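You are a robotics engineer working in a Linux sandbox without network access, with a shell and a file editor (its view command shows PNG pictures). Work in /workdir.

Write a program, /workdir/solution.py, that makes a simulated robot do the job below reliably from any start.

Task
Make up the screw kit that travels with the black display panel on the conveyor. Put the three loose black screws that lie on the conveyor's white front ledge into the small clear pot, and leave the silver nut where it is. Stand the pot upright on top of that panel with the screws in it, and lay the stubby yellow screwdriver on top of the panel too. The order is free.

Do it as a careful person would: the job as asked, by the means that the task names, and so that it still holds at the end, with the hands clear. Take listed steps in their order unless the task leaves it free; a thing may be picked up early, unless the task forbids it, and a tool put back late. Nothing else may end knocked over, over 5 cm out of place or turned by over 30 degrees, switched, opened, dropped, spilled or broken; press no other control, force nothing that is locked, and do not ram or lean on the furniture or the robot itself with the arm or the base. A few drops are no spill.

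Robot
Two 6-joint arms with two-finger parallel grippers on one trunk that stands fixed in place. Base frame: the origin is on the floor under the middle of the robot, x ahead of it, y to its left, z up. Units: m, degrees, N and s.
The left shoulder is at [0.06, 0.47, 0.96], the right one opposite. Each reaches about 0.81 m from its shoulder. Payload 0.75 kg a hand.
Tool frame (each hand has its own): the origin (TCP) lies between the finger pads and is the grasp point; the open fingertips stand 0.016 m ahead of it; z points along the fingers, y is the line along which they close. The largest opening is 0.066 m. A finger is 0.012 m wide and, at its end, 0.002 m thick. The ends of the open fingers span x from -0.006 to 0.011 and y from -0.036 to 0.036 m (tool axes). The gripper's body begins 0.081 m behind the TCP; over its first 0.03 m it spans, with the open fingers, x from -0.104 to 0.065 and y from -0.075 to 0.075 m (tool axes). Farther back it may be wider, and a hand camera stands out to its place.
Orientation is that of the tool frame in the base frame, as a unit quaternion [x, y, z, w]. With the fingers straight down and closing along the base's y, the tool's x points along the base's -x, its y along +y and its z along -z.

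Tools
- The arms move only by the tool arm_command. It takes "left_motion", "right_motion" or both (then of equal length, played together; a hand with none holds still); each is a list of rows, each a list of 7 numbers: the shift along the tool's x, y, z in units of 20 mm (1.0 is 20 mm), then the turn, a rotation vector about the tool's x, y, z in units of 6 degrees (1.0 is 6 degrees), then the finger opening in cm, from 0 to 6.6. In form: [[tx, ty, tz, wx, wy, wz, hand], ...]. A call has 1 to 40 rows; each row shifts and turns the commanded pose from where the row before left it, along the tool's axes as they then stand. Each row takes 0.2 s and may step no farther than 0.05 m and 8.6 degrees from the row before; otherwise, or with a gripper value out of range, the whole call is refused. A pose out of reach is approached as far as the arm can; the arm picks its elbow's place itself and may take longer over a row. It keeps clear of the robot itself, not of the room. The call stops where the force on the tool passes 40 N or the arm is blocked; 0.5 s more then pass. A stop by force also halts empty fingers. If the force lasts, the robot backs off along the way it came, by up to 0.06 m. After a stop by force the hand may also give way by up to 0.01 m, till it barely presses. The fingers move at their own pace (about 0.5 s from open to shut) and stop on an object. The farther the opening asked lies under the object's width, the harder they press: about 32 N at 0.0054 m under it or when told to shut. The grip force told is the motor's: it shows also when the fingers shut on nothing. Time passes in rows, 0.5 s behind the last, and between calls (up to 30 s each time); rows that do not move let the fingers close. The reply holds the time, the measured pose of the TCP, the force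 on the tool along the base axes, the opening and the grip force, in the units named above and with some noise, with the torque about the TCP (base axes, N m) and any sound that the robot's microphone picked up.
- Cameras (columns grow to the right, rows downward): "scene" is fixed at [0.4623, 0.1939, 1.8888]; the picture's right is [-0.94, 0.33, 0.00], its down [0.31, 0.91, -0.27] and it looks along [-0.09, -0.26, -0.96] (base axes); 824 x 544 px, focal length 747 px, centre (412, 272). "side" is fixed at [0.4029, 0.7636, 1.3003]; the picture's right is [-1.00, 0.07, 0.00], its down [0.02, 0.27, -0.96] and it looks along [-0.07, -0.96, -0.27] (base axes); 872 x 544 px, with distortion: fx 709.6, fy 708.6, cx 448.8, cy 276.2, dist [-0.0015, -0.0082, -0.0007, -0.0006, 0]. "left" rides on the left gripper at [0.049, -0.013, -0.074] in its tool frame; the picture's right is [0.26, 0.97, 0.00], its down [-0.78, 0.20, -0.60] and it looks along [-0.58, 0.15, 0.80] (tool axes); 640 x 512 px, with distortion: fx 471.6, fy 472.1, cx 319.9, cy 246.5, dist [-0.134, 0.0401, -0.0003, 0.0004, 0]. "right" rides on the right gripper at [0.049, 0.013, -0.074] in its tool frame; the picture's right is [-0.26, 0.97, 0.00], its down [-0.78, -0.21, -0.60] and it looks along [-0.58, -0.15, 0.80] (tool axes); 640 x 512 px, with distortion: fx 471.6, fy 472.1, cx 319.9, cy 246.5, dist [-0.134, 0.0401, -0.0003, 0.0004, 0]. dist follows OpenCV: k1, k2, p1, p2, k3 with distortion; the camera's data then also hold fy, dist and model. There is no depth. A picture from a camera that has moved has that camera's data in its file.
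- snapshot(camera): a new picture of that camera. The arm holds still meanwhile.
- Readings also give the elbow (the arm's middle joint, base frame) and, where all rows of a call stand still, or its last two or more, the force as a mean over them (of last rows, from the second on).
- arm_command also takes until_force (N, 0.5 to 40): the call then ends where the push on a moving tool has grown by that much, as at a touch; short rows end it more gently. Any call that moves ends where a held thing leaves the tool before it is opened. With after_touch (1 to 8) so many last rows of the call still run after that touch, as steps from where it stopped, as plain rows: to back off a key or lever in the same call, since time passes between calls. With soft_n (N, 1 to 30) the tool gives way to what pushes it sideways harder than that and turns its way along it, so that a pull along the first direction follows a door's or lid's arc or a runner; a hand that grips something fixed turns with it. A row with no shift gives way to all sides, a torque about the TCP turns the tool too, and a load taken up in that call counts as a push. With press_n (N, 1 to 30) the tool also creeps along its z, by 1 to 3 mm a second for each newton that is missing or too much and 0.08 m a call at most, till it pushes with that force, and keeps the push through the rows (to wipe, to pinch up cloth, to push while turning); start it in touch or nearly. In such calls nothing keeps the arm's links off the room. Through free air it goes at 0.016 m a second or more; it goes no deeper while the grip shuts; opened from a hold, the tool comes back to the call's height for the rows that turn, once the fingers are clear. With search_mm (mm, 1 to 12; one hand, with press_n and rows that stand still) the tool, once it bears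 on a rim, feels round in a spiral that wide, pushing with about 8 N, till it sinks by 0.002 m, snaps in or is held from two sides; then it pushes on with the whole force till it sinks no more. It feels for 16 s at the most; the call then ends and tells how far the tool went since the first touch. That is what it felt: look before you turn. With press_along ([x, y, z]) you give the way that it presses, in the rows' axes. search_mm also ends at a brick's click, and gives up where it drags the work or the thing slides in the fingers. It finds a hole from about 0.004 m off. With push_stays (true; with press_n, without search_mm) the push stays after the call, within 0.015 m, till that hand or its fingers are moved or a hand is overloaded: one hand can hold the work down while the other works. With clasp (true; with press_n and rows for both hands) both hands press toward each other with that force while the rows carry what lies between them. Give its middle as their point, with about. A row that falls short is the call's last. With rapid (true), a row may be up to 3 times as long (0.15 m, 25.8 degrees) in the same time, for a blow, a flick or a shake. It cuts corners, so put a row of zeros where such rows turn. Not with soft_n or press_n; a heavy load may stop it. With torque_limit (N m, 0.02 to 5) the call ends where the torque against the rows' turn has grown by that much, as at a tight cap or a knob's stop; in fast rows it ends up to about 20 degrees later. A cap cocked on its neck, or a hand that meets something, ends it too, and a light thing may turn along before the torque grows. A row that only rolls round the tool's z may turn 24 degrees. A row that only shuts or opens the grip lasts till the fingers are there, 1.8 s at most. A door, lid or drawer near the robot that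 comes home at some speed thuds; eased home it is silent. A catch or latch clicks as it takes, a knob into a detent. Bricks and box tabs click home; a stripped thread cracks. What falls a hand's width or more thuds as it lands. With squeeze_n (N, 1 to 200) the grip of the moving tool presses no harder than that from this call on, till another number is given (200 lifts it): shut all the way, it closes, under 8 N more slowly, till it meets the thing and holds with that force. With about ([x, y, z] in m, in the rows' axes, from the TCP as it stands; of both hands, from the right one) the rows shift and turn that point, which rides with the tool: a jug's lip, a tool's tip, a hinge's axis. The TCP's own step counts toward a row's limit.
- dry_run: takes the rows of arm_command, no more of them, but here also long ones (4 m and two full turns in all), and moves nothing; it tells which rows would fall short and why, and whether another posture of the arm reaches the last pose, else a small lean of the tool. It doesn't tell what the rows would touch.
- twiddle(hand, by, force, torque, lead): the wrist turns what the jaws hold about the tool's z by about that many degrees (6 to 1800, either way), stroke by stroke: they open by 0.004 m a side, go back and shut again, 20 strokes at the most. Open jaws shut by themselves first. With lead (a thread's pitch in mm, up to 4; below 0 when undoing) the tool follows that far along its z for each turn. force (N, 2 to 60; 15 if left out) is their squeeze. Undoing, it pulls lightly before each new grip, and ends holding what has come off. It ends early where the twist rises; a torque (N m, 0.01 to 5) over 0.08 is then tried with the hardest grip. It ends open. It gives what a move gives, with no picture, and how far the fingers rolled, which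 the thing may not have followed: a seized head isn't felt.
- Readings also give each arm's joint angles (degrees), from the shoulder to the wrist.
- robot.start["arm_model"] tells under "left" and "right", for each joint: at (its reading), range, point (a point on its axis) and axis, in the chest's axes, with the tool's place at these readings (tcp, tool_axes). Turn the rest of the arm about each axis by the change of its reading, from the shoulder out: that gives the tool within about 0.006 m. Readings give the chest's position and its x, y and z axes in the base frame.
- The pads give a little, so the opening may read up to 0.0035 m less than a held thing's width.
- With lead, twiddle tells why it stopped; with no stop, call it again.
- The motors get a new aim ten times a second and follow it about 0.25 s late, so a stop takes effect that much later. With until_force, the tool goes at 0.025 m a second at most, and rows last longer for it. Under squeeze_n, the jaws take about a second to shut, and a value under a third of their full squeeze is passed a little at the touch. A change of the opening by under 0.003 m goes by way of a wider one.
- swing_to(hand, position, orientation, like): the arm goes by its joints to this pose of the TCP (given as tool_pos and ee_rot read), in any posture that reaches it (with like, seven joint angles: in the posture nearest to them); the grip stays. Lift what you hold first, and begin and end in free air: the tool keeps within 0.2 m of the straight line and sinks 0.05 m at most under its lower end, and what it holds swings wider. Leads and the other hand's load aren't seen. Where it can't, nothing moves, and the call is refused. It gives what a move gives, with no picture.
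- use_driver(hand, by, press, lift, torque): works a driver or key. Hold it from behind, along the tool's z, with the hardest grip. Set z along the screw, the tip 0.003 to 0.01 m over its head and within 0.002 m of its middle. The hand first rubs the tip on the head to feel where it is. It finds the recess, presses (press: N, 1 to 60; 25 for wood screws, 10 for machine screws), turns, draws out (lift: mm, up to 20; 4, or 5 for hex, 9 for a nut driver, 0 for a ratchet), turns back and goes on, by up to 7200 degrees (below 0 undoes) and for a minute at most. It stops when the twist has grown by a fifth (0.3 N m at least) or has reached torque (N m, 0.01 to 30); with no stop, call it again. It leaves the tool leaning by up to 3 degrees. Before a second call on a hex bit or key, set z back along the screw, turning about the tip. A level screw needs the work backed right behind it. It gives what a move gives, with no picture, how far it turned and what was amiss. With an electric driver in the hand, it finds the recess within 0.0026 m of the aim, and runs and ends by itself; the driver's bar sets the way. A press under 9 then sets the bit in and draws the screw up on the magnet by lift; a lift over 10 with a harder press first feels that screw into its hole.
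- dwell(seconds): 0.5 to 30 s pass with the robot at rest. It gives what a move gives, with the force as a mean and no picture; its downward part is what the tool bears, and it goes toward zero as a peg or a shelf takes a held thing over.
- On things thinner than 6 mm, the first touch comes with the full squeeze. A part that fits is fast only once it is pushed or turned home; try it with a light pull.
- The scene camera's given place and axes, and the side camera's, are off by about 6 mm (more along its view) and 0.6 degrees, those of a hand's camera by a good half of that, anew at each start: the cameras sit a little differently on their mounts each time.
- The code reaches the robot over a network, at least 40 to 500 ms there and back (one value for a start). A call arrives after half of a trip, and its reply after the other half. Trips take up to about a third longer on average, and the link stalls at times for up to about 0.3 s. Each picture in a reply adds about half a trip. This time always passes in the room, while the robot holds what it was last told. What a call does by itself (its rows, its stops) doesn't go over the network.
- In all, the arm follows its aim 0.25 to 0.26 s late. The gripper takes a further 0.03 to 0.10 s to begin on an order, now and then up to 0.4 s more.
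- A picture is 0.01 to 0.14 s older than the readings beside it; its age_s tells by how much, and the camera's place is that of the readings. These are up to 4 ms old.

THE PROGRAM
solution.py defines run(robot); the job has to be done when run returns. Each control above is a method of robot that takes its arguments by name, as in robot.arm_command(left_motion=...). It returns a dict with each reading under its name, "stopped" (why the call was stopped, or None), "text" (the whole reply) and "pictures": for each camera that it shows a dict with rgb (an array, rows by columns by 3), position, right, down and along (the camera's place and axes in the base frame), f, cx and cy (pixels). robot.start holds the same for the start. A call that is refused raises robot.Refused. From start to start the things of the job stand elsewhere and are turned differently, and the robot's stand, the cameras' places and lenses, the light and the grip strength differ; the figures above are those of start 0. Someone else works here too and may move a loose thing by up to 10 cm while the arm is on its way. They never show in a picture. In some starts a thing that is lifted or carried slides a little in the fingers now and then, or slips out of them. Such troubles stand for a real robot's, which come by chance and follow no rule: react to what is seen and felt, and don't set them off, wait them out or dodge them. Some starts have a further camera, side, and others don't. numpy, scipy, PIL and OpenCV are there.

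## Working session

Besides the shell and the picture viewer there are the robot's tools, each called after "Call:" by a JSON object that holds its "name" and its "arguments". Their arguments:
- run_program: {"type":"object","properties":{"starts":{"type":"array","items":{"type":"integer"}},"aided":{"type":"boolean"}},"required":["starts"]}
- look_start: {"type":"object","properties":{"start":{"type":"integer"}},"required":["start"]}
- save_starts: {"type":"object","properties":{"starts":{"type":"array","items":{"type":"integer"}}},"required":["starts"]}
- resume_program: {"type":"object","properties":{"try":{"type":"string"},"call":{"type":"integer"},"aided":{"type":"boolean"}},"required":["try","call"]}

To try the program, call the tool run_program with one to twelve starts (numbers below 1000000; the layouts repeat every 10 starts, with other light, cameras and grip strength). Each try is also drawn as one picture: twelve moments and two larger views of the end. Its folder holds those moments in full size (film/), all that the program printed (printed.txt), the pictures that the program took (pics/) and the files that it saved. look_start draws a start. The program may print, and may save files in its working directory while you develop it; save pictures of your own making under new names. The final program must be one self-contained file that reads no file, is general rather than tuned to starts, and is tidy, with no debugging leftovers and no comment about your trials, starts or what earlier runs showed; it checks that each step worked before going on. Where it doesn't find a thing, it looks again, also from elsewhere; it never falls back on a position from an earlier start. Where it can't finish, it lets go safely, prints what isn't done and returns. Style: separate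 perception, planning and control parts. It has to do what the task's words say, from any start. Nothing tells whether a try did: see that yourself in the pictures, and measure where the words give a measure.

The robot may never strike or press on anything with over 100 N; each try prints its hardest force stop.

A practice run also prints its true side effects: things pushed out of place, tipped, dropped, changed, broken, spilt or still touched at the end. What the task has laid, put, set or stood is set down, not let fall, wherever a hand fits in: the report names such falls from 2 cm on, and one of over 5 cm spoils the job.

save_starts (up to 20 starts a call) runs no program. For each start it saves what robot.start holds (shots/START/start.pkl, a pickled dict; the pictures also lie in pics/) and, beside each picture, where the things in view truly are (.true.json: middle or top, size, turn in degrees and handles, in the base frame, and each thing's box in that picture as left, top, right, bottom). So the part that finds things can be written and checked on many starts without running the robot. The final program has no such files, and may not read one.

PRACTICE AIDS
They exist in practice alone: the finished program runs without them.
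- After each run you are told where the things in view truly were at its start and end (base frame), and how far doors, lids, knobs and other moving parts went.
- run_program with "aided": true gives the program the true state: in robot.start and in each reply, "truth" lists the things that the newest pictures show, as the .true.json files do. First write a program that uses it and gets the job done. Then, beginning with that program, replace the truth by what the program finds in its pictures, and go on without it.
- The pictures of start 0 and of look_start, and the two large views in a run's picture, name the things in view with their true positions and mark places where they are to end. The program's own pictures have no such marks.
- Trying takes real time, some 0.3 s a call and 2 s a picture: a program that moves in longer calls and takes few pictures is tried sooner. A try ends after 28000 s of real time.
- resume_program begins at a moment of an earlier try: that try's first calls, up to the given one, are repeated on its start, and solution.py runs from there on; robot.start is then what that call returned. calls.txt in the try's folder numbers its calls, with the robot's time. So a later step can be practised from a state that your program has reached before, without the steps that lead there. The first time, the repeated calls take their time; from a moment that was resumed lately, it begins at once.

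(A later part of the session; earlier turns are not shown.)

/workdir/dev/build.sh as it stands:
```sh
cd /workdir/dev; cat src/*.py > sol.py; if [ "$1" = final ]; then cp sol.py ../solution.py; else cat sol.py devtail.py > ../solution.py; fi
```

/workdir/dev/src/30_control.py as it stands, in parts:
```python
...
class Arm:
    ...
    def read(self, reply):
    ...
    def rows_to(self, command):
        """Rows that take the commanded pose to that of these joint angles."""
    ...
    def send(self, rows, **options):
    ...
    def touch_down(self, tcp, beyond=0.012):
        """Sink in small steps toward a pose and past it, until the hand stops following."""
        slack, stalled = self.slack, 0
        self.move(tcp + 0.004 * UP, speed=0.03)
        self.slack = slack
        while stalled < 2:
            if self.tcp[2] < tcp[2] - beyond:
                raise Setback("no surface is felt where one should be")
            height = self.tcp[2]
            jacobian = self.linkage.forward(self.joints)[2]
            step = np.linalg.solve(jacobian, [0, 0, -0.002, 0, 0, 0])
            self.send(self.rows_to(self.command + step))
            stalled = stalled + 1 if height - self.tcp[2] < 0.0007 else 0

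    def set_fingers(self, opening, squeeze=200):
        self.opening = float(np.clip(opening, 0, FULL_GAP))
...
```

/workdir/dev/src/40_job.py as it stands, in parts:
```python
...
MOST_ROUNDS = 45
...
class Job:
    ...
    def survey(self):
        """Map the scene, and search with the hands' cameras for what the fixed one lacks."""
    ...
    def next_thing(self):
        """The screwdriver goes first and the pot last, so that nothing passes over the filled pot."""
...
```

```bash
cd /workdir/dev; cat src/40_job.py; cat devtail.py
```

```text
HELD_GAP = {SCREW: (0.0015, 0.011), POT: (0.028, 0.041), DRIVER: (0.026, 0.041)}
SQUEEZE = {SCREW: 200, POT: 25, DRIVER: 200}
MOST_TRIES = {SCREW: 18, POT: 8, DRIVER: 8}
MOST_ROUNDS = 45
CAMERAS_DIFFER = 0.035
AREA_OF_A_SCREW = 88e-6
HIGH_Z = 1.10


class Handler:
    """Picks up, carries and sets down things with one arm, steered by that arm's camera."""

    def __init__(self, robot, side):
        self.arm = Arm(robot, side)
        self.shoulder = self.arm.linkage.shoulder
        self.park_place = at_height(self.shoulder + [0.2, 0, 0], HIGH_Z)
        self.calibrated = False
        self.load, self.way_back = None, []

    def park(self):
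        """Draw the empty hand up and aside, out of the fixed camera's sight."""
        arm = self.arm
        if np.linalg.norm(arm.tcp - self.park_place) < 0.03:
            return
        if arm.tip[2] < LEDGE_Z + 0.04:
            arm.move(arm.tcp + 0.05 * UP, speed=0.08)
        if arm.tcp[2] < HIGH_Z - 0.015:
            homeward = 0.5 * (HIGH_Z - arm.tcp[2]) * (self.shoulder - arm.tcp)
            arm.move(at_height(arm.tcp + homeward, HIGH_Z))
        arm.opening = FULL_GAP
        self.wind_toward(arm.twist)
        arm.anchor()

    def wind_toward(self, twist):
        """At the park place, turn the wrist to the same side of its stop as this twist."""
        self.arm.move(self.park_place, Attitude(np.sign(np.pi - twist) * 80 * DEG), speed=0.22)

    def calibrate(self, conveyor):
        """Measure the camera's mount over the ledge's free end, until two measures agree."""
        mounts = []
        for shift in (0.0, 0.03, -0.03, 0.06, 0.09, -0.06):
            spot = conveyor.ledge_at(self.shoulder[1] + np.sign(self.shoulder[1]) * shift)
            self.arm.move(spot - 0.03 * conveyor.inward + 0.085 * UP,
                          Attitude(conveyor.ledge.angle + np.pi), speed=0.2, rest=8)
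            mount = self.arm.measure_mount()
            if mount is not None:
                self.arm.mount = mount
                if any(np.linalg.norm(mount[0] - other[0]) < 0.001 for other in mounts):
                    break
                mounts.append(mount)
        self.calibrated = True
        self.park()

    # ---- looking

    def look_from(self, tcp, attitude):
        twist = wrist_posture(self.shoulder, tcp, attitude.axes)[1]
        if abs(twist - self.arm.twist) > 110 * DEG:
            self.park()
            self.wind_toward(twist)
        self.arm.opening = FULL_GAP
        self.arm.settle(tcp, attitude, 0.006, speed=0.18)
        return self.arm.look()

    def see(self, thing, within=0.016):
        """The thing as the camera finds it now, near where it was; None if it is not there."""
        found = FINDERS[thing.kind](self.arm.look(), thing.surroundings(within))
        found = [other for other in found if apart(other.point, thing.point) < 1.5 * within]
        return min(found, key=lambda other: apart(other.point, thing.point), default=None)

    def steer(self, thing, aim, attitude, height, tolerance):
        """Hover over a thing, and correct until the camera finds the hand in line with it."""
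        for attempt in range(6):
            self.arm.settle(aim(thing, attitude) + height * UP, attitude, 0.7 * tolerance)
            kind, thing = thing.kind, self.see(thing)
            if thing is None:
                raise Setback(f"the {kind} is not seen where it was")
            if apart(aim(thing, attitude), self.arm.tcp) < tolerance * (1 + 0.15 * attempt):
                return thing
        raise Setback(f"the hand does not come into line with the {thing.kind}")

    # ---- gripping

    def straddle(self, screw, attitude):
        """Stand the fingertips on the ledge with the screw's shank between them."""
        arm = self.arm
        arm.opening = 2 * OPEN_GAP[SCREW]
        screw = self.steer(screw, grip_tcp, attitude, 0.046, 0.004)
        arm.set_fingers(OPEN_GAP[SCREW])
        for _ in range(3):
            screw = self.steer(screw, grip_tcp, attitude, 0.012, 0.002)
            arm.touch_down(grip_tcp(screw, attitude))
            felt = screw.floor + (arm.tcp - grip_tcp(screw, attitude))[2]
            screw = screw.set_on(at_height(screw.point, felt))
            screw = self.see(screw) or screw
            along, across, _ = (grip_tcp(screw, attitude) - arm.tcp) @ arm.axes
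            if abs(along) < 0.003 and abs(across) < 0.005:
                return screw
        raise Setback("the fingertips do not come down beside the screw")

    def grip(self, thing, attitude):
        """Close the fingers on a thing, and return it as it was last seen."""
        arm = self.arm
        if thing.kind == SCREW:
            thing = self.straddle(thing, attitude)
        else:
            arm.opening = OPEN_GAP[thing.kind]
            thing = self.steer(thing, grip_tcp, attitude, 0.036, 0.0025)
            arm.settle(grip_tcp(thing, attitude), attitude, 0.0025, speed=0.05)
        self.load, self.way_back = thing.kind, [(arm.tcp, attitude)]
        arm.set_fingers(0, SQUEEZE[thing.kind])
        self.check_hold()
        return thing

    def check_hold(self):
        narrowest, widest = HELD_GAP[self.load]
        if not narrowest < self.arm.gap < widest:
            raise Setback(f"the {self.load} is not held: the gap is {self.arm.gap * 1000:.0f} mm")

    def carry(self, tcp, attitude):
        self.arm.settle(tcp, attitude, 0.004, speed=0.13)
        self.way_back.append((tcp, attitude))
        self.check_hold()

    # ---- letting go

    def set_down(self, tcp, attitude):
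        """Lower the load until it is borne, let go, and back away along the fingers."""
        arm = self.arm
        arm.settle(tcp + 0.014 * UP, attitude, 0.004, speed=0.05)
        arm.touch_down(tcp)
        arm.set_fingers(arm.gap + 0.006)
        arm.set_fingers(max(OPEN_GAP[self.load], arm.gap + 0.008))
        self.load = None
        arm.move(arm.tcp + 0.04 * UP - 0.04 * arm.axes[:, 2], speed=0.07)

    def put_back(self):
        """If anything is still in the fingers, take it back the way it came."""
        if self.load is not None and self.arm.gap > HELD_GAP[SCREW][0]:
            while len(self.way_back) > 1:
                self.arm.settle(*self.way_back.pop(), 0.006, speed=0.13)
            self.set_down(*self.way_back[0])
        self.load = None

    def release_in_pot(self, pot, attitude, screw_middle):
        """Dip the screw into the pot, and open so little that the fingers don't wedge in it."""
        arm = self.arm
        offset = drop_offset(attitude, arm.gap + 0.005, screw_middle)

        def aim(target, attitude):
            return tip_to_tcp(target.point + offset, attitude)
        pot = self.steer(pot, aim, attitude, DROP_DEPTH + 0.011, 0.002)
        self.check_hold()
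        arm.move(aim(pot, attitude) + 0.001 * UP, speed=0.03)
        arm.set_fingers(arm.gap + 0.0052)
        self.load = None
        arm.set_fingers(min(arm.opening - 0.0032, arm.gap - 0.0015))
        arm.move(arm.tcp + 0.04 * UP, speed=0.05)
        return pot


class Job:
    """Looks at the conveyor, does the next thing that is not yet done, and looks again."""

    def __init__(self, robot):
        self.robot = robot
        self.hands = [Handler(robot, side) for side in ("left", "right")]
        self.layout = None
        self.placed = {}
        self.screws_in_pot, self.black_in_pot = 0, 0.0
        self.tries, self.misses, self.searches = Counter(), Counter(), Counter()

    # ---- knowing where things are

    def choose_hand(self, plan_for):
        """The hand with the cheapest plan, and that plan; None if neither has one."""
        plans = {hand: plan_for(Planner(hand.shoulder, self.layout)) for hand in self.hands}
        hand = min(plans, key=lambda hand: total_cost(plans[hand]) + self.misses[hand] // 2
                   - 4 * apart(hand.arm.tcp, hand.park_place))
        if np.isinf(total_cost(plans[hand])):
            return None, None
        for other in self.hands:
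            if other is not hand:
                other.park()
        if not hand.calibrated:
            hand.calibrate(self.layout.conveyor)
        return hand, plans[hand]

    def map_scene(self):
        view = View(self.robot.snapshot(camera="scene")["pictures"]["scene"])
        conveyor = find_conveyor(view) or (self.layout and self.layout.conveyor)
        if conveyor is None:
            raise Setback("the conveyor and the panel are not seen")
        self.layout = Layout(conveyor, find_things(view, conveyor.ledge))
        self.layout.take_over(find_driver(view, conveyor.screen) + find_pot(view, conveyor.screen))

    def look_down_on(self, point, height):
        """A view from whichever hand gets over the point best; None if neither does."""
        hand, plan = self.choose_hand(lambda planner: [planner.look(point, height)])
        return hand and hand.look_from(plan[0].tcp, plan[0].attitude)

    def missing(self):
        """The kinds of things of which fewer are known than the job has."""
        wanted = {DRIVER: 1, POT: 1, SCREW: min(SCREW_COUNT - self.screws_in_pot, 1)}
        return tuple(kind for kind in wanted if len(self.layout.every(kind)) < wanted[kind])

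    def survey(self):
        """Map the scene, and search with the hands' cameras for what the fixed one lacks."""
        for hand in self.hands:
            hand.put_back()
            hand.park()
        self.map_scene()
        missing = self.missing()
        if not missing or self.searches[missing] >= 2:
            return
        conveyor = self.layout.conveyor
        patches = [self.placed[kind].surroundings(0.04) for kind in missing if kind in self.placed]
        patches += [replace(conveyor.ledge, centre=conveyor.ledge_at(y), half_y=0.09)
                    for y in np.arange(-0.4, 0.41, 0.08)]
        for patch in patches:
            view = self.look_down_on(patch.centre, HIGH_Z - FINGERTIP[2])
            if view is not None:
                self.layout.take_over([thing for thing in find_things(view, patch)
                                       if thing.kind != SCREW or not is_panel(thing.floor)])
            if not self.missing():
                break
        self.searches[self.missing()] += 1
        for hand in self.hands:
            hand.park()

    def look_closer(self, hand, thing, attitude):
        """Find the thing and its neighbours again from the hand that is to grip it."""
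        tcp = viewpoint(thing.point, attitude, thing.floor + 0.075)
        inward = self.layout.conveyor.inward
        tcp -= max((tcp - thing.point) @ inward - 0.01, 0) * inward
        nearby = replace(self.layout.conveyor.ledge, half_y=0.11,
                         centre=self.layout.conveyor.ledge_at(thing.point[1]))
        seen = find_things(hand.look_from(tcp, attitude), nearby)
        match = min((other for other in seen if other.kind == thing.kind),
                    key=lambda other: apart(other.point, thing.point), default=None)
        if match is None or apart(match.point, thing.point) > CAMERAS_DIFFER:
            raise Setback(f"the {thing.kind} is not seen where it was")
        self.layout.shift(at_height(match.point - thing.point, 0))
        self.layout.take_over(seen)
        return match

    def count_screws(self, pot):
        """Look into the pot; the screws in it show by the area that they cover."""
        view = self.look_down_on(pot.point, pot.floor + 0.07)
        found = view and find_pot(view, pot.surroundings(CAMERAS_DIFFER))
        if not found:
            raise Setback("the pot is not seen where it was")
        area = black_area_in(view, found[0])
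        gain = (area - self.black_in_pot) / AREA_OF_A_SCREW
        self.screws_in_pot = max(self.screws_in_pot + int(np.floor(gain + 0.75)), 0)
        self.black_in_pot = area

    # ---- the steps

    def planner(self, hand):
        """A planner for poses that the hand gets to without unwinding its wrist."""
        return Planner(hand.shoulder, self.layout, hand.arm.twist)

    def take(self, thing, patch):
        """Grip a thing that is to go onto a patch or, without one, into the pot.

        Returns the hand, the thing as gripped, the grip and the release; None if no hand can.
        """
        hand, plan = self.choose_hand(lambda planner: planner.move(thing, patch))
        if hand is None:
            return None
        self.misses[hand] += 1
        thing = self.look_closer(hand, thing, plan[0].attitude)
        grip, release = self.planner(hand).move(thing, patch)
        if np.isinf(grip.cost):
            return None
        thing = hand.grip(thing, grip.attitude)
        self.misses.clear()
        release.tcp = release.tcp + (hand.arm.tcp - grip.tcp) * UP
        return hand, thing, replace(grip, tcp=hand.arm.tcp), release

    def move_onto(self, thing, patch):
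        """Take a thing to a free spot of a patch; False if no hand can."""
        taken = self.take(thing, patch)
        if taken is None:
            return False
        hand, thing, grip, release = taken
        there = self.placed[thing.kind] = carried(thing, grip, release)
        above = release.tcp + (0.028 if is_panel(there.floor) else 0.048) * UP
        for pose in self.planner(hand).way(thing, grip, above) + [(above, release.attitude)]:
            hand.carry(*pose)
        hand.set_down(release.tcp, release.attitude)
        if hand.see(there, 0.02) is None:
            raise Setback(f"the {thing.kind} is not seen where it was set down")
        return True

    def put_in_pot(self, screw):
        """Take a screw into the pot; False if no hand can."""
        taken = self.take(screw, None)
        if taken is None:
            return False
        hand, screw, grip, drop = taken
        screw_middle = (screw.point - hand.arm.tip) @ hand.arm.axes[:, 0]
        pot = self.layout.the(POT)
        above = tip_to_tcp(at_height(pot.point - 0.018 * heading(drop.attitude.yaw),
                                     pot.floor + POT_HEIGHT + 0.020), drop.attitude)
        for pose in self.planner(hand).way(screw, grip, above) + [(above, drop.attitude)]:
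            hand.carry(*pose)
        pot = hand.see(pot, 0.02)
        if pot is None:
            raise Setback("the pot is not seen where it was")
        self.count_screws(hand.release_in_pot(pot, drop.attitude, screw_middle))
        return True

    def next_thing(self):
        """The screwdriver goes first and the pot last, so that nothing passes over the filled pot."""
        for kind in (DRIVER, SCREW, POT) if self.layout.the(POT) else (DRIVER,):
            things = [thing for thing in self.layout.every(kind) if not is_panel(thing.floor)]
            if things and self.tries[kind] < MOST_TRIES[kind]:
                self.tries[kind] += 1
                return things[self.tries[kind] % len(things)]
        return None

    def handle(self, thing):
        """Take a thing to its place, or else shift what is in the way of that along the ledge."""
        conveyor = self.layout.conveyor
        middle = replace(conveyor.ledge, centre=conveyor.ledge_at(0.0), half_y=0.16)
        if thing.kind == SCREW:
            done = (self.put_in_pot(thing) or self.move_onto(self.layout.the(POT), middle)
                    or self.move_onto(thing, middle))
        else:
            done = (self.move_onto(thing, place_for(conveyor, thing.kind))
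                    or self.move_onto(thing, middle))
        if not done:
            raise Setback(f"no hand can take the {thing.kind} from where it is")

    def undone(self):
        """What the last survey shows not to be done."""
        if self.layout is None:
            return ["the conveyor and the panel were not found"]
        faults = [f"the {kind} is not on the panel" for kind in (DRIVER, POT)
                  if not any(is_panel(thing.floor) for thing in self.layout.every(kind))]
        if self.screws_in_pot < SCREW_COUNT:
            faults.append(f"only {self.screws_in_pot} of {SCREW_COUNT} screws were seen in the pot")
        return faults

    def run(self):
        for _ in range(MOST_ROUNDS):
            try:
                self.survey()
                thing = self.next_thing()
                if thing is None:
                    break
                self.handle(thing)
            except (Setback, self.robot.Refused) as setback:
                print(f"Setback: {setback}")
        faults = self.undone()
        print("Not done: " + "; ".join(faults) if faults else
              "Done: the pot with the screws and the screwdriver are on the panel")


def run(robot):
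    Job(robot).run()


# ---- development log
import pickle as _pickle, sys as _sys, builtins as _b
np.set_printoptions(precision=4, suppress=True, linewidth=200)
_run = run
_LOG = []
_F = open('trace.txt', 'w')
def print(*a, **k):
    _b.print(*a, **k, file=_F); _F.flush()
class _Spy:
    def __init__(s, r): s._r = r; s.start = r.start; s.Refused = r.Refused; s.n = 0
    def __getattr__(s, name):
        f = getattr(s._r, name)
        def g(**k):
            r = f(**k)
            if name == 'snapshot':
                print(f'#  pic {s.n} {k["camera"]}'); s.n += 1
                _LOG.append(dict(kind='pic', cam=k['camera'], pic={a: b for a, b in r['pictures'][k['camera']].items() if a != 'rgb'}, truth=r.get('truth')))
            else:
                _LOG.append(dict(kind=name, args=k, reply={a: b for a, b in r.items() if a != 'pictures'}))
                extra = [l for l in r['text'].split('\n') if not l.startswith(('left', 'right', 'chest', 'time_s'))]
                if extra: print('#  TEXT', r['time_s'], extra)
            return r
        return g
_look = Arm.look
def _l(s):
    v = _look(s); _LOG[-1].update(origin=v.origin, axes=v.axes, tcp=s.tcp, tool=s.axes, gap=s.gap); return v
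Arm.look = _l
_move = Arm.move
def _m(s, tcp, attitude=None, *a, **k):
    p = s.tcp
    _move(s, tcp, attitude, *a, **k)
    print(f'~  {s.side[0]} t={_LOG[-1]["reply"]["time_s"]} to {tcp} by {((tcp-p)*1e3).round(1)} err {((s.tcp-tcp)*1e3).round(1)} F {s.force} gap {s.gap}')
Arm.move = _m
_send = Arm.send
def _s(s, rows, **k):
    _send(s, rows, **k)
    if _sys._getframe(1).f_code.co_name != 'move': print(f'~    {_sys._getframe(1).f_code.co_name} tcp {s.tcp} F {s.force} gap {s.gap}')
Arm.send = _s
def _fmt(x):
    if isinstance(x, Thing): return f'{x.kind}{x.point}@{x.angle/DEG:.0f}/f{x.floor:.4f}'
    if isinstance(x, Attitude): return f'att{(x.angles/DEG).round()}'
    if isinstance(x, Choice): return f'[{x.cost:.2f} {_fmt(x.attitude)} {x.tcp}]'
    if isinstance(x, Handler): return x.arm.side
    if isinstance(x, Job): return f'job n={x.screws_in_pot} A={x.black_in_pot*1e6:.0f}'
    if isinstance(x, Patch): return f'patch{x.centre}'
    if isinstance(x, (list, tuple)): return '(' + ', '.join(map(_fmt, x)) + ')'
    if callable(x) or isinstance(x, (View, Layout, Planner)): return '.'
    return f'{x:.4f}' if isinstance(x, float) else str(x)
def _trace(c, name):
    f = getattr(c, name)
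    def g(*a, **k):
        r = f(*a, **k)
        print('>', name, _fmt(a[:1]) if name in ('see', 'count_screws') else _fmt(a[1:]), '->', _fmt(r), _fmt(a[0].layout.things) if name in ('map_scene', 'look_closer') else '')
        return r
    setattr(c, name, g)
for _n in ('see', 'grip'): _trace(Handler, _n)
for _n in ('choose_hand', 'map_scene', 'look_closer', 'count_screws', 'take'): _trace(Job, _n)
def run(robot):
    try: _run(_Spy(robot))
    finally:
        _pickle.dump(_LOG, open('log.pkl', 'wb'))
        for l in open('trace.txt'):
            if l.startswith(('SETBACK', 'Setback', 'Not done', 'Done')): _b.print(l.rstrip()[:200])
```

Call:
{"name": "run_program", "arguments": {"starts": [21,27,29,23], "aided": true}}

```text
start 21: the program ran to its end; ended at 334 s after 207 calls; force stops 0; side effects: none; picture: runs/009_start21/film.png
truly, at the start (base frame, m): black screw middle [0.323, -0.128, 0.903], turned -90.0 degrees; small pot middle [0.321, -0.043, 0.915], turned -31.0 degrees; black screw middle [0.323, 0.008, 0.903], turned -90.0 degrees; black screw middle [0.303, 0.082, 0.903], turned -90.0 degrees; display panel middle [0.512, 0.019, 1.011], turned -90.0 degrees; stubby screwdriver middle [0.31, 0.206, 0.916], turned 14.0 degrees; front panel screw middle [0.442, -0.026, 1.022], turned to 1440.0 degrees (shut 0.0, open 1440.0); conveyor roller middle [0.391, 0.104, 0.881], turned to 0.0 degrees (shut 0.0, open 360.0); conveyor roller middle [0.391, 0.155, 0.881], turned to 0.0 degrees (shut 0.0, open 360.0); conveyor roller middle [0.391, -0.099, 0.881], turned to 0.0 degrees (shut 0.0, open 360.0); conveyor roller middle [0.391, -0.15, 0.881], turned to 0.0 degrees (shut 0.0, open 360.0); conveyor roller middle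 [0.391, 0.053, 0.881], turned to 0.0 degrees (shut 0.0, open 360.0); conveyor roller middle [0.391, 0.206, 0.881], turned to 0.0 degrees (shut 0.0, open 360.0); conveyor roller middle [0.391, -0.048, 0.881], turned to 0.0 degrees (shut 0.0, open 360.0); conveyor roller middle [0.391, -0.201, 0.881], turned to 0.0 degrees (shut 0.0, open 360.0); steel nut middle [0.313, 0.32, 0.903], turned -90.0 degrees
truly, at the end (base frame, m): black screw middle [0.484, 0.064, 1.032], turned 175.0 degrees; small pot middle [0.488, 0.066, 1.035], turned -17.0 degrees; black screw middle [0.486, 0.066, 1.027], turned -66.0 degrees; black screw middle [0.489, 0.071, 1.03], turned 30.0 degrees; display panel middle [0.513, 0.01, 1.011], turned -90.0 degrees; stubby screwdriver middle [0.502, 0.165, 1.036], turned -8.0 degrees; steel nut middle [0.313, 0.32, 0.903], turned -90.0 degrees; conveyor roller middle [0.391, -0.455, 0.881], turned to 0.0 degrees (shut 0.0, open 360.0); conveyor roller middle [0.391, -0.506, 0.881], turned to -0.0 degrees (shut 0.0, open 360.0); conveyor roller middle [0.391, 0.409, 0.881], turned to 0.0 degrees (shut 0.0, open 360.0); conveyor roller middle [0.391, -0.404, 0.881], turned to 0.0 degrees (shut 0.0, open 360.0); conveyor roller middle [0.391, -0.556, 0.881], turned to -0.0 degrees (shut 0.0, open 360.0); conveyor roller middle [0.391, 0.358, 0.881], turned to 0.0 degrees (shut 0.0, open 360.0); conveyor roller middle [0.391, -0.353, 0.881], turned to 0.0 degrees (shut 0.0, open 360.0); conveyor roller middle [0.391, -0.607, 0.881], turned to -0.0 degrees (shut 0.0, open 360.0); conveyor roller middle [0.391, 0.307, 0.881], turned to 0.0 degrees (shut 0.0, open 360.0)
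truly, parts that move: front panel screw turns from 0 (shut) to 1440 (open) degrees: 1440 at the start, 1440 to 1440 on the way, 1440 at the end; conveyor roller turns from 0 (shut) to 360 (open) degrees: 0 at the start, 0 to 24.9 on the way, 24.9 at the end; conveyor roller turns from 0 (shut) to 360 (open) degrees: 0 at the start, 0 to 24.9 on the way, 24.9 at the end; conveyor roller turns from 0 (shut) to 360 (open) degrees: 0 at the start, 0 to 24.9 on the way, 24.9 at the end; conveyor roller turns from 0 (shut) to 360 (open) degrees: 0 at the start, 0 to 19.9 on the way, 19.9 at the end; conveyor roller turns from 0 (shut) to 360 (open) degrees: 0 at the start, 0 to 24.9 on the way, 24.9 at the end; conveyor roller turns from 0 (shut) to 360 (open) degrees: 0 at the start, 0 to 0 on the way, 0 at the end; conveyor roller turns from 0 (shut) to 360 (open) degrees: 0 at the start, 0 to 24.9 on the way, 24.9 at the end
Setback: the screwdriver is not seen where it was
Done: the pot with the screws and the screwdriver are on the panel

start 27: the program ran to its end; ended at 326 s after 166 calls; force stops 0; side effects: none; picture: runs/009_start27/film.png
truly, at the start (base frame, m): black screw middle [0.323, -0.128, 0.903], turned -90.0 degrees; small pot middle [0.301, -0.051, 0.915], turned 133.0 degrees; black screw middle [0.323, 0.008, 0.903], turned -90.0 degrees; black screw middle [0.303, 0.082, 0.903], turned -90.0 degrees; display panel middle [0.512, 0.019, 1.011], turned -90.0 degrees; stubby screwdriver middle [0.295, 0.247, 0.916], turned 48.0 degrees; front panel screw middle [0.442, -0.026, 1.022], turned to 1440.0 degrees (shut 0.0, open 1440.0); conveyor roller middle [0.391, -0.099, 0.881], turned to 0.0 degrees (shut 0.0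, open 360.0); conveyor roller middle [0.391, 0.104, 0.881], turned to 0.0 degrees (shut 0.0, open 360.0); conveyor roller middle [0.391, -0.15, 0.881], turned to 0.0 degrees (shut 0.0, open 360.0); conveyor roller middle [0.391, 0.155, 0.881], turned to 0.0 degrees (shut 0.0, open 360.0); conveyor roller middle [0.391, -0.048, 0.881], turned to 0.0 degrees (shut 0.0, open 360.0); conveyor roller middle [0.391, 0.053, 0.881], turned to 0.0 degrees (shut 0.0, open 360.0); conveyor roller middle [0.391, 0.206, 0.881], turned to 0.0 degrees (shut 0.0, open 360.0); conveyor roller middle [0.391, -0.201, 0.881], turned to 0.0 degrees (shut 0.0, open 360.0); steel nut middle [0.313, 0.32, 0.903], turned -90.0 degrees
truly, at the end (base frame, m): black screw middle [0.492, 0.071, 1.03], turned -117.0 degrees; small pot middle [0.493, 0.068, 1.035], turned -179.0 degrees; black screw middle [0.497, 0.065, 1.027], turned 148.0 degrees; black screw middle [0.494, 0.076, 1.034], turned 166.0 degrees; display panel middle [0.512, 0.012, 1.011], turned -90.0 degrees; stubby screwdriver middle [0.522, 0.154, 1.036], turned 1.0 degrees; steel nut middle [0.313, 0.32, 0.903], turned -90.0 degrees; conveyor roller middle [0.391, -0.455, 0.881], turned to 0.0 degrees (shut 0.0, open 360.0); conveyor roller middle [0.391, -0.506, 0.881], turned to -0.0 degrees (shut 0.0, open 360.0); conveyor roller middle [0.391, 0.46, 0.881], turned to 0.0 degrees (shut 0.0, open 360.0); conveyor roller middle [0.391, 0.51, 0.881], turned to 0.0 degrees (shut 0.0, open 360.0); conveyor roller middle [0.391, -0.404, 0.881], turned to 0.0 degrees (shut 0.0, open 360.0); conveyor roller middle [0.391, 0.409, 0.881], turned to 0.0 degrees (shut 0.0, open 360.0); conveyor roller middle [0.391, -0.556, 0.881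], turned to -0.0 degrees (shut 0.0, open 360.0); conveyor roller middle [0.391, 0.561, 0.881], turned to 0.0 degrees (shut 0.0, open 360.0); conveyor roller middle [0.391, -0.353, 0.881], turned to 0.0 degrees (shut 0.0, open 360.0)
truly, parts that move: front panel screw turns from 0 (shut) to 1440 (open) degrees: 1440 at the start, 1440 to 1440 on the way, 1440 at the end; conveyor roller turns from 0 (shut) to 360 (open) degrees: 0 at the start, 0 to 20.6 on the way, 20.6 at the end; conveyor roller turns from 0 (shut) to 360 (open) degrees: 0 at the start, 0 to 20.6 on the way, 20.6 at the end; conveyor roller turns from 0 (shut) to 360 (open) degrees: 0 at the start, 0 to 20.4 on the way, 20.4 at the end; conveyor roller turns from 0 (shut) to 360 (open) degrees: 0 at the start, 0 to 20.4 on the way, 20.4 at the end; conveyor roller turns from 0 (shut) to 360 (open) degrees: 0 at the start, 0 to 20.6 on the way, 20.6 at the end; conveyor roller turns from 0 (shut) to 360 (open) degrees: 0 at the start, 0 to 20.6 on the way, 20.6 at the end; conveyor roller turns from 0 (shut) to 360 (open) degrees: 0 at the start, 0 to 0 on the way, 0 at the end
Setback: the left arm was stopped in row 3 (left hand): the held thing left the tool; the commanded pose is now the measured one
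Done: the pot with the screws and the screwdriver are on the panel

start 29: the program ran to its end; ended at 403 s after 232 calls; force stops 1, the hardest at 40 N; side effects: none; picture: runs/009_start29/film.png
truly, at the start (base frame, m): black screw middle [0.323, -0.178, 0.903], turned -90.0 degrees; small pot middle [0.306, -0.095, 0.915], turned 26.0 degrees; black screw middle [0.323, -0.042, 0.903], turned -90.0 degrees; black screw middle [0.303, 0.032, 0.903], turned -90.0 degrees; display panel middle [0.512, -0.031, 1.011], turned -90.0 degrees; stubby screwdriver middle [0.283, 0.133, 0.916], turned -126.0 degrees; front panel screw middle [0.442, -0.076, 1.022], turned to 1440.0 degrees (shut 0.0, open 1440.0); conveyor roller middle [0.391, 0.46, 0.881], turned to 0.0 degrees (shut 0.0, open 360.0); conveyor roller middle [0.391, -0.149, 0.881], turned to 0.0 degrees (shut 0.0, open 360.0); conveyor roller middle [0.391, -0.2, 0.881], turned to 0.0 degrees (shut 0.0, open 360.0); conveyor roller middle [0.391, 0.511, 0.881], turned to 0.0 degrees (shut 0.0, open 360.0); conveyor roller middle [0.391, 0.41, 0.881], turned to 0.0 degrees (shut 0.0, open 360.0); conveyor roller middle [0.391, -0.098, 0.881], turned to 0.0 degrees (shut 0.0, open 360.0); conveyor roller middle [0.391, -0.251, 0.881], turned to 0.0 degrees (shut 0.0, open 360.0); conveyor roller middle [0.391, 0.562, 0.881], turned to 0.0 degrees (shut 0.0, open 360.0); conveyor roller middle [0.391, 0.359, 0.881], turned to 0.0 degrees (shut 0.0, open 360.0)
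truly, at the end (base frame, m): black screw middle [0.486, 0.008, 1.031], turned 10.0 degrees; small pot middle [0.489, 0.01, 1.035], turned 43.0 degrees; black screw middle [0.488, 0.013, 1.027], turned 74.0 degrees; black screw middle [0.49, 0.004, 1.033], turned -141.0 degrees; display panel middle [0.512, -0.04, 1.011], turned -90.0 degrees; stubby screwdriver middle [0.487, 0.105, 1.036], turned 160.0 degrees; conveyor roller middle [0.391, -0.454, 0.881], turned to 0.0 degrees (shut 0.0, open 360.0); conveyor roller middle [0.391, -0.505, 0.881], turned to 0.0 degrees (shut 0.0, open 360.0); conveyor roller middle [0.391, 0.46, 0.881], turned to 0.0 degrees (shut 0.0, open 360.0); conveyor roller middle [0.391, 0.511, 0.881], turned to 0.0 degrees (shut 0.0, open 360.0); conveyor roller middle [0.391, -0.403, 0.881], turned to 0.0 degrees (shut 0.0, open 360.0); conveyor roller middle [0.391, -0.556, 0.881], turned to -0.0 degrees (shut 0.0, open 360.0); conveyor roller middle [0.391, 0.41, 0.881], turned to 0.0 degrees (shut 0.0, open 360.0); conveyor roller middle [0.391, 0.562, 0.881], turned to 0.0 degrees (shut 0.0, open 360.0); conveyor roller middle [0.391, -0.352, 0.881], turned to 0.0 degrees (shut 0.0, open 360.0); conveyor roller middle [0.391, 0.359, 0.881], turned to 0.0 degrees (shut 0.0, open 360.0)
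truly, parts that move: front panel screw turns from 0 (shut) to 1440 (open) degrees: 1440 at the start, 1440 to 1440 on the way, 1440 at the end; conveyor roller turns from 0 (shut) to 360 (open) degrees: 0 at the start, 0 to 0 on the way, 0 at the end; conveyor roller turns from 0 (shut) to 360 (open) degrees: 0 at the start, 0 to 31.5 on the way, 31.5 at the end; conveyor roller turns from 0 (shut) to 360 (open) degrees: 0 at the start, 0 to 28.2 on the way, 28.2 at the end; conveyor roller turns from 0 (shut) to 360 (open) degrees: 0 at the start, 0 to 0 on the way, 0 at the end; conveyor roller turns from 0 (shut) to 360 (open) degrees: 0 at the start, 0 to 0 on the way, 0 at the end; conveyor roller turns from 0 (shut) to 360 (open) degrees: 0 at the start, 0 to 31.5 on the way, 31.5 at the end; conveyor roller turns from 0 (shut) to 360 (open) degrees: 0 at the start, 0 to 0 on the way, 0 at the end
Setback: the right arm was stopped in row 1 (right hand): the force on the tool passed its limit at 40 N (the readings are from after the stop); the commanded pose is now the measured one
Done: the pot with the screws and the screwdriver are on the panel

start 23: the program ran to its end; ended at 335 s after 197 calls; force stops 0; side effects: none; picture: runs/009_start23/film.png
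truly, at the start (base frame, m): black screw middle [0.323, -0.128, 0.903], turned -90.0 degrees; small pot middle [0.305, -0.071, 0.915], turned -46.0 degrees; black screw middle [0.323, 0.008, 0.903], turned -90.0 degrees; black screw middle [0.303, 0.082, 0.903], turned -90.0 degrees; display panel middle [0.512, 0.019, 1.011], turned -90.0 degrees; stubby screwdriver middle [0.314, 0.254, 0.916], turned -155.0 degrees; conveyor roller middle [0.391, -0.455, 0.881], turned to 0.0 degrees (shut 0.0, open 360.0); conveyor roller middle [0.391, -0.506, 0.881], turned to -0.0 degrees (shut 0.0, open 360.0); front panel screw middle [0.442, -0.026, 1.022], turned to 1440.0 degrees (shut 0.0, open 1440.0); conveyor roller middle [0.391, -0.404, 0.881], turned to 0.0 degrees (shut 0.0, open 360.0); conveyor roller middle [0.391, -0.556, 0.881], turned to -0.0 degrees (shut 0.0, open 360.0); conveyor roller middle [0.391, -0.353, 0.881], turned to 0.0 degrees (shut 0.0, open 360.0); conveyor roller middle [0.391, -0.607, 0.881], turned to -0.0 degrees (shut 0.0, open 360.0); conveyor roller middle [0.391, 0.155, 0.881], turned to 0.0 degrees (shut 0.0, open 360.0); conveyor roller middle [0.391, 0.104, 0.881], turned to 0.0 degrees (shut 0.0, open 360.0); conveyor roller middle [0.391, 0.206, 0.881], turned to 0.0 degrees (shut 0.0, open 360.0)
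truly, at the end (base frame, m): black screw middle [0.51, 0.089, 1.027], turned -55.0 degrees; small pot middle [0.512, 0.084, 1.035], turned -13.0 degrees; black screw middle [0.514, 0.084, 1.035], turned -49.0 degrees; black screw middle [0.51, 0.086, 1.032], turned 90.0 degrees; display panel middle [0.513, 0.027, 1.011], turned -90.0 degrees; stubby screwdriver middle [0.502, 0.168, 1.036], turned 164.0 degrees; steel nut middle [0.313, 0.32, 0.903], turned -90.0 degrees; conveyor roller middle [0.391, -0.455, 0.881], turned to 0.0 degrees (shut 0.0, open 360.0); conveyor roller middle [0.391, 0.46, 0.881], turned to 0.0 degrees (shut 0.0, open 360.0); conveyor roller middle [0.391, -0.506, 0.881], turned to -0.0 degrees (shut 0.0, open 360.0); conveyor roller middle [0.391, 0.51, 0.881], turned to 0.0 degrees (shut 0.0, open 360.0); conveyor roller middle [0.391, 0.409, 0.881], turned to 0.0 degrees (shut 0.0, open 360.0); conveyor roller middle [0.391, -0.404, 0.881], turned to 0.0 degrees (shut 0.0, open 360.0); conveyor roller middle [0.391, -0.556, 0.881], turned to -0.0 degrees (shut 0.0, open 360.0); conveyor roller middle [0.391, 0.358, 0.881], turned to 0.0 degrees (shut 0.0, open 360.0); conveyor roller middle [0.391, -0.353, 0.881], turned to 0.0 degrees (shut 0.0, open 360.0)
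truly, parts that move: conveyor roller turns from 0 (shut) to 360 (open) degrees: 0 at the start, 0 to 0 on the way, 0 at the end; conveyor roller turns from 0 (shut) to 360 (open) degrees: -0 at the start, -0 to -0 on the way, -0 at the end; front panel screw turns from 0 (shut) to 1440 (open) degrees: 1440 at the start, 1440 to 1440 on the way, 1440 at the end; conveyor roller turns from 0 (shut) to 360 (open) degrees: 0 at the start, 0 to 0 on the way, 0 at the end; conveyor roller turns from 0 (shut) to 360 (open) degrees: -0 at the start, -0 to -0 on the way, -0 at the end; conveyor roller turns from 0 (shut) to 360 (open) degrees: 0 at the start, 0 to 0 on the way, 0 at the end; conveyor roller turns from 0 (shut) to 360 (open) degrees: -0 at the start, -0 to -0 on the way, -0 at the end; conveyor roller turns from 0 (shut) to 360 (open) degrees: 0 at the start, -15.4 to 0.8 on the way, -15.4 at the end
Done: the pot with the screws and the screwdriver are on the panel
```

```bash
cd /workdir/runs; grep -n -B22 -A12 "^Setback" 009_start29/trace.txt | cut -c1-230
```

```text
53-#  pic 11 right
54-> see (right) -> screw[ 0.3245 -0.1874  0.9035]@9/f0.9000 
55-~    set_fingers tcp [ 0.3198 -0.1856  0.9613] F [ 0.4 -0.9  1.6] gap 0.0199
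56-~  r t=120.7 to [ 0.3228 -0.1877  0.9282] by [  3.   -2.1 -33.1] err [0.5 2.  3.4] F [1.3 2.  6.7] gap 0.0199
57-~  r t=122.2 to [ 0.3228 -0.1877  0.9282] by [-0.5 -2.  -3.4] err [0.3 0.3 0.7] F [5.5 8.  3.3] gap 0.0199
58-#  pic 12 right
59-> see (right) -> screw[ 0.3254 -0.1866  0.9035]@9/f0.9000 
60-~  r t=124.2 to [ 0.3237 -0.187   0.9282] by [-0.   2.1 -0.9] err [-0.1  1.5 -0.1] F [ -8.8 -11.1   0.6] gap 0.0199
61-~  r t=125.6 to [ 0.3237 -0.187   0.9282] by [ 0.1 -1.5  0.1] err [-0.4 -1.6 -3.7] F [ 7.1 10.1  1.5] gap 0.0199
62-~  r t=127.0 to [ 0.3237 -0.187   0.9282] by [0.4 1.6 3.7] err [-1.2 -2.6 -2.5] F [-2.1 -3.2 -8.4] gap 0.0199
63-~  r t=128.5 to [ 0.3237 -0.187   0.9282] by [1.2 2.6 2.5] err [0.2 1.  2.3] F [ -7.9 -12.   -3.7] gap 0.0199
64-#  pic 13 right
65-> see (right) -> screw[ 0.3253 -0.1863  0.9035]@9/f0.9000 
66-~  r t=130.7 to [ 0.3236 -0.1866  0.9202] by [ -1.    0.8 -10.7] err [-0.3  1.1  0.1] F [2.9 1.1 6. ] gap 0.0199
67-~    touch_down tcp [ 0.3221 -0.1862  0.9176] F [1.3 1.6 6.3] gap 0.0199
68-~    touch_down tcp [ 0.3223 -0.1858  0.9157] F [2.1 0.6 6.2] gap 0.0199
69-~    touch_down tcp [ 0.322  -0.1863  0.9148] F [ 2.3  3.9 10.8] gap 0.0202
70-~    touch_down tcp [ 0.3221 -0.1862  0.9148] F [-1.1  1.5 14.4] gap 0.0204
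71-~    touch_down tcp [ 0.3221 -0.1861  0.9148] F [-0.4  2.3 21.4] gap 0.0206
72-#  pic 14 right
73-> see (right) -> screw[ 0.3255 -0.1863  0.9021]@9/f0.8986 
74-#  TEXT 137.5 ['stops so far: 1, the hardest at 40 N', 'stopped in row 1 (right hand): the force on the tool passed its limit at 40 N (the readings are from after the stop); the commanded pose is now the measured one']
75:Setback: the right arm was stopped in row 1 (right hand): the force on the tool passed its limit at 40 N (the readings are from after the stop); the commanded pose is now the measured one
76-#  TEXT 139.1 ['stops so far: 1, the hardest at 40 N']
77-~  r t=139.1 to [ 0.3228 -0.1873  0.9291] by [-0.2 -1.7 14.3] err [2.5 0.1 3.3] F [  0.7  -0.2 -10.2] gap 0.0034
78-#  TEXT 140.6 ['stops so far: 1, the hardest at 40 N']
79-~  r t=140.6 to [ 0.3228 -0.1873  0.9291] by [-2.5 -0.1 -3.3] err [0.1 0.4 3.2] F [-1.8 -0.3  1.2] gap 0.0034
80-#  TEXT 142.4 ['stops so far: 1, the hardest at 40 N']
81-~  r t=142.4 to [ 0.3228 -0.1873  0.9191] by [ -0.1  -0.4 -13.2] err [-0.3  1.   4. ] F [1.2 1.5 6.5] gap 0.0034
82-#  TEXT 143.5 ['stops so far: 1, the hardest at 40 N']
83-~    touch_down tcp [ 0.3228 -0.1862  0.9208] F [1.  2.2 7.1] gap 0.0034
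84-#  TEXT 144.5 ['stops so far: 1, the hardest at 40 N']
85-~    touch_down tcp [ 0.323  -0.1862  0.9184] F [2.1 1.8 6.3] gap 0.0034
86-#  TEXT 145.6 ['stops so far: 1, the hardest at 40 N']
87-~    touch_down tcp [ 0.3228 -0.1858  0.9159] F [2.3 2.5 6.9] gap 0.0034
```

```bash
cd /workdir/runs; grep -n -B12 -A16 "^Setback" 009_start27/trace.txt | cut -c1-260
```

```text
109-> see (left) -> None 
110-~    set_fingers tcp [0.2953 0.078  0.9169] F [ 3.9 -7.4 15.1] gap 0.0036
111-> grip (screw[0.3024 0.0775 0.9035]@170/f0.9000, att[350.   0.   0.]) -> screw[0.3014 0.0794 0.9044]@169/f0.9009 
112-> take (screw[0.3042 0.0777 0.9035]@167/f0.9000, None) -> (left, screw[0.3014 0.0794 0.9044]@169/f0.9009, [0.12 att[350.   0.   0.] [0.2953 0.078  0.9169]], [0.95 att[330.  16.  -4.] [ 0.2976 -0.0575  0.9339]]) 
113-~  l t=185.4 to [0.2953 0.078  0.9649] by [ 0.  0. 48.] err [  0.6  -0.4 -12.1] F [-1.1 -0.1 -8.5] gap 0.0036
114-~  l t=186.9 to [0.2953 0.078  0.9649] by [-0.6  0.4 12.1] err [ 0.4 -0.3  0.2] F [-0.3 -0.6 -8.9] gap 0.0036
115-~  l t=188.5 to [0.2953 0.078  0.9649] by [-0.4  0.3 -0.2] err [-0.1  0.   1.8] F [ 11.8 -17.6   2.1] gap 0.0036
116-~  l t=190.9 to [ 0.2799 -0.0464  0.9647] by [ -15.3 -124.4   -2. ] err [ 0.5 -0.3 -2.3] F [-7.5 21.8 -4.5] gap 0.0036
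117-#  pic 22 left
118-> see (left) -> pot[ 0.3001 -0.0586  0.9328]@0/f0.9000 
119-~  l t=193.8 to [ 0.2962 -0.0568  0.9584] by [ 17.1 -11.   -4. ] err [-1.2  1.5 -0.2] F [-9.4 22.9 -5.2] gap 0.0036
120-#  TEXT 195.5 ['stopped in row 3 (left hand): the held thing left the tool; the commanded pose is now the measured one']
121:Setback: the left arm was stopped in row 3 (left hand): the held thing left the tool; the commanded pose is now the measured one
122-~  l t=197.9 to [ 0.2792 -0.0193  1.1   ] by [-16.9  37.7 143.1] err [-1.9  3.3 16.3] F [ -8.5  25.3 -15.5] gap 0.0
123-~  l t=202.4 to [0.2599 0.4699 1.1   ] by [-17.4 485.9 -16.3] err [-3.7  3.2  6.5] F [ 9.6 -1.3  6.4] gap 0.0658
124-#  pic 23 scene
125-> map_scene () -> None (screwdriver[0.4966 0.1511 1.0375]@-2/f1.0210, pot[ 0.3078 -0.059   0.9285]@0/f0.9000, screw[ 0.3209 -0.1334  0.9035]@13/f0.9000)
126-> choose_hand (.) -> (right, ([0.29 att[13.  6. -4.] [ 0.3203 -0.1325  0.9168]], [0.04 att[15.  4.  0.] [ 0.3049 -0.0598  0.9343]])) 
127-~  r t=212.0 to [ 0.331  -0.1222  0.9906] by [  73.3  346.1 -115.3] err [-0.6 -2.9 -0.1] F [ -9.  -13.9  -3.8] gap 0.0655
128-#  pic 24 right
129-> look_closer (right, screw[ 0.3209 -0.1334  0.9035]@13/f0.9000, att[13.  6. -4.]) -> screw[ 0.325  -0.129   0.9035]@15/f0.9000 (pot[ 0.3076 -0.0567  0.929 ]@0/f0.9000, screw[ 0.325  -0.129   0.9035]@15/f0.9000, screwdriver[0.5007 0.1554 1.0375]@-2/f1.0210
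130-~  r t=215.4 to [ 0.3233 -0.1295  0.9622] by [ -8.3  -3.3 -28.9] err [-0.4 -0.7 -8.9] F [ 9.7 13.6  0.8] gap 0.0394
131-~  r t=217.0 to [ 0.3233 -0.1295  0.9622] by [0.4 0.7 8.9] err [-0.9  0.5 -0.1] F [ 1.  -0.8 -8.8] gap 0.0394
132-~  r t=218.6 to [ 0.3233 -0.1295  0.9622] by [ 0.9 -0.5  0.1] err [ 0.3  0.6 -0.1] F [10.4 14.4  1.5] gap 0.0394
133-#  pic 25 right
134-> see (right) -> screw[ 0.3239 -0.1285  0.9035]@14/f0.9000 
135-~    set_fingers tcp [ 0.3233 -0.1291  0.9621] F [ 7.7 11.7  0.2] gap 0.0195
136-~  r t=222.8 to [ 0.3222 -0.129   0.9282] by [ -1.1   0.1 -33.9] err [-1.   0.5 -0.4] F [1.5 1.6 6.2] gap 0.0195
137-#  pic 26 right
```

```bash
cd /workdir/dev; python3 - <<'E'
import re
p='src/30_control.py'; s=open(p).read()
s=s.replace('''        """Sink in small steps toward a pose and past it, until the hand stops following."""''','''        """Sink in small steps toward a pose and past it until the hand stops, then ease off."""''')
s=s.replace('''            stalled = stalled + 1 if height - self.tcp[2] < 0.0007 else 0
''','''            stalled = stalled + 1 if height - self.tcp[2] < 0.0007 else 0
        self.send(self.rows_to(self.command - stalled * step))
''')
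open(p,'w').write(s)
p='src/40_job.py'; s=open(p).read()
s=s.replace('''        for _ in range(MOST_ROUNDS):
            try:
                self.survey()
                thing = self.next_thing()
                if thing is None:
                    break
''','''        for rounds_left in range(MOST_ROUNDS, 0, -1):
            try:
                self.survey()
                thing = self.next_thing()
                if thing is None or rounds_left <= CLOSING_ROUNDS:
                    break
''')
s=s.replace("MOST_ROUNDS = 45\n","MOST_ROUNDS, CLOSING_ROUNDS = 45, 4\n")
open(p,'w').write(s)
E
sh build.sh; grep -n -A14 "touch_down" /workdir/runs/009_start21/trace.txt | sed -n 1,24p | cut -c1-200; tail -32 /workdir/runs/009_start21/trace.txt | cut -c1-200
```

```text
43:~    touch_down tcp [0.4651 0.1773 1.0415] F [ 9.  -8.9 16.4] gap 0.0339
44:~    touch_down tcp [0.4652 0.1761 1.041 ] F [12.3 -9.4 17.8] gap 0.0338
45:~    touch_down tcp [0.4652 0.1761 1.0409] F [ 11.5 -10.5  18.7] gap 0.0338
46-~    set_fingers tcp [0.4645 0.1763 1.0382] F [ 6.8 -4.6 11.8] gap 0.0398
47-~    set_fingers tcp [0.4659 0.1779 1.0389] F [ 2.6 -1.   7.9] gap 0.0536
48-~  l t=84.4 to [0.4581 0.179  1.1181] by [-7.8  1.1 79.2] err [-0.1 -0.1 -0.7] F [-18.5  16.3 -15.1] gap 0.0537
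49-#  pic 8 left
50-> see (left) -> screwdriver[0.4699 0.1637 1.0375]@-6/f1.0210 
51-~  l t=88.5 to [0.2601 0.4704 1.1   ] by [-197.5  293.   -17.5] err [-6.2 -0.2  5.1] F [11.3 -2.1  7. ] gap 0.0657
52-#  pic 9 scene
53-> map_scene () -> None (screwdriver[0.4708 0.1675 1.0375]@-8/f1.0210, pot[ 0.3168 -0.0411  0.9309]@0/f0.9000, screw[0.2994 0.0818 0.9035]@166/f0.9000, screw[0.3169 0.0082 0.9035]@-13/f0.9000, screw
54-> choose_hand (.) -> (left, ([0.56 att[-13.  12.   0.] [0.3152 0.0086 0.9162]], [0.78 att[345.  12.  -8.] [ 0.3135 -0.0394  0.9359]])) 
55-~  l t=97.1 to [0.3269 0.0051 0.9901] by [  73.5 -465.  -114. ] err [ 0.  -4.5  5.3] F [-11.1  22.4  -7.8] gap 0.0657
56-#  pic 10 left
57-> look_closer (left, screw[0.3169 0.0082 0.9035]@-13/f0.9000, att[-13.  12.   0.]) -> screw[0.3132 0.0017 0.9035]@-12/f0.9000 (pot[ 0.3135 -0.049   0.9329]@0/f0.9000, screw[0.3132 0.0017 0.9035]@-1
58-~  l t=100.4 to [0.3128 0.0018 0.9622] by [-13.8   2.9 -33.1] err [-0.   1.5 -2.6] F [ 1.7 -5.1  6.9] gap 0.0398
59-#  pic 11 left
--
75:~    touch_down tcp [0.316  0.0053 0.9191] F [  7.8 -15.9   3.7] gap 0.0196
76:~    touch_down tcp [0.316  0.0051 0.9189] F [  8.4 -19.3   7.4] gap 0.0193
77-#  pic 15 left
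78-> see (left) -> screw[0.3167 0.0039 0.9062]@-10/f0.9027 
79-~    set_fingers tcp [0.3159 0.0051 0.9188] F [ 2.8 -7.   1.4] gap 0.0036
80-> grip (screw[0.3132 0.0017 0.9035]@-12/f0.9000, att[-12.   6.   0.]) -> screw[0.3167 0.0039 0.9062]@-10/f0.9027 
~  l t=297.7 to [ 0.3117 -0.0473  0.9577] by [  2.5  -9.5 -33.9] err [-0.3  1.  -3. ] F [ 0.9 -4.1  6.7] gap 0.054
#  pic 45 left
> see (left) -> pot[ 0.3159 -0.0473  0.929 ]@0/f0.9000 
~  l t=299.7 to [ 0.3145 -0.0459  0.9555] by [3.8 1.4 1.1] err [-1.9 -2.3  2.9] F [-2.6  5.8 -1.4] gap 0.054
~  l t=301.1 to [ 0.3145 -0.0459  0.9555] by [ 1.9  2.3 -2.9] err [-1.3  0.8 -2.9] F [ 3.2 -9.9  4. ] gap 0.054
#  pic 46 left
> see (left) -> pot[ 0.3159 -0.0472  0.93  ]@0/f0.9000 
~  l t=303.9 to [ 0.3145 -0.0458  0.9205] by [  1.8   0.2 -31.8] err [1.5 0.7 0. ] F [ 0.6 -3.   6. ] gap 0.054
~    set_fingers tcp [ 0.3169 -0.0451  0.9192] F [ 0.7 -3.3  7.5] gap 0.0329
> grip (pot[ 0.3132 -0.0486  0.9312]@0/f0.9000, att[-44.  36.   0.]) -> pot[ 0.3159 -0.0472  0.93  ]@0/f0.9000 
> take (pot[ 0.3157 -0.0433  0.9315]@0/f0.9000, patch[0.5069 0.1049 1.021 ]) -> (left, pot[ 0.3159 -0.0472  0.93  ]@0/f0.9000, [1.11 att[-44.  36.   0.] [ 0.3169 -0.0451  0.9192]], [0.74 att[-14.  36.
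~  l t=307.1 to [ 0.3169 -0.0451  0.9672] by [ 0.  0. 48.] err [  0.7   1.5 -20.8] F [-1.4  0.8 -9.6] gap 0.0323
~  l t=308.4 to [ 0.3169 -0.0451  0.9672] by [-0.7 -1.5 20.8] err [-3.  -0.2  2.1] F [-0.1  1.3 -9.5] gap 0.0323
~  l t=310.6 to [0.3106 0.0656 0.9672] by [ -3.3 110.9  -2.1] err [ 0.6 -1.4  6.1] F [  6.2 -16.2   0.1] gap 0.0323
~  l t=312.5 to [0.3106 0.0656 1.0682] by [-0.6  1.4 94.9] err [3.5 1.7 4.8] F [  0.   -0.1 -10.2] gap 0.0323
~  l t=315.0 to [0.4846 0.0656 1.0682] by [170.5  -1.7  -4.8] err [ 1.1 -0.4 -1.1] F [-15.8  18.9  -9.9] gap 0.0323
~  l t=316.5 to [0.4846 0.0656 1.0542] by [ -1.1   0.4 -12.9] err [ 0.4 -1.3 -7.2] F [ 15.8 -17.8   6.5] gap 0.0323
~  l t=317.9 to [0.4846 0.0656 1.0442] by [-0.4  1.3 -2.8] err [ 1.2  1.  -1.4] F [ 15.2 -18.9   6.3] gap 0.0323
~    touch_down tcp [0.4861 0.0667 1.0411] F [ 15.1 -18.8   5.7] gap 0.0323
~    touch_down tcp [0.4861 0.067  1.0391] F [ 15.3 -19.7   5.9] gap 0.0319
~    touch_down tcp [0.486  0.0673 1.0364] F [ 14.7 -20.4   5.5] gap 0.0319
~    touch_down tcp [0.486  0.0675 1.0361] F [ 15.8 -21.2   6.8] gap 0.0319
~    touch_down tcp [0.486  0.0676 1.036 ] F [ 15.5 -19.6   7.7] gap 0.0319
~    set_fingers tcp [0.4861 0.0682 1.0361] F [ 14.8 -18.1   6.4] gap 0.0379
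~    set_fingers tcp [0.4868 0.0691 1.0366] F [ 15.3 -19.4   6.6] gap 0.0539
~  l t=327.4 to [0.4642 0.0745 1.1092] by [-22.6   5.4  72.6] err [ 0.2 -0.9 -3.9] F [-0.1  1.7 -9. ] gap 0.0539
#  pic 47 left
> see (left) -> pot[0.4828 0.0629 1.0504]@0/f1.0210 
~  l t=332.6 to [0.2601 0.4704 1.1   ] by [-203.5  398.2   -5.5] err [-3.7 -1.   4.7] F [10.6 -0.9  6.5] gap 0.0658
#  pic 48 scene
> map_scene () -> None (screwdriver[0.4709 0.1661 1.0375]@-8/f1.0210, pot[0.4807 0.0631 1.0461]@0/f1.0210)
Done: the pot with the screws and the screwdriver are on the panel
```

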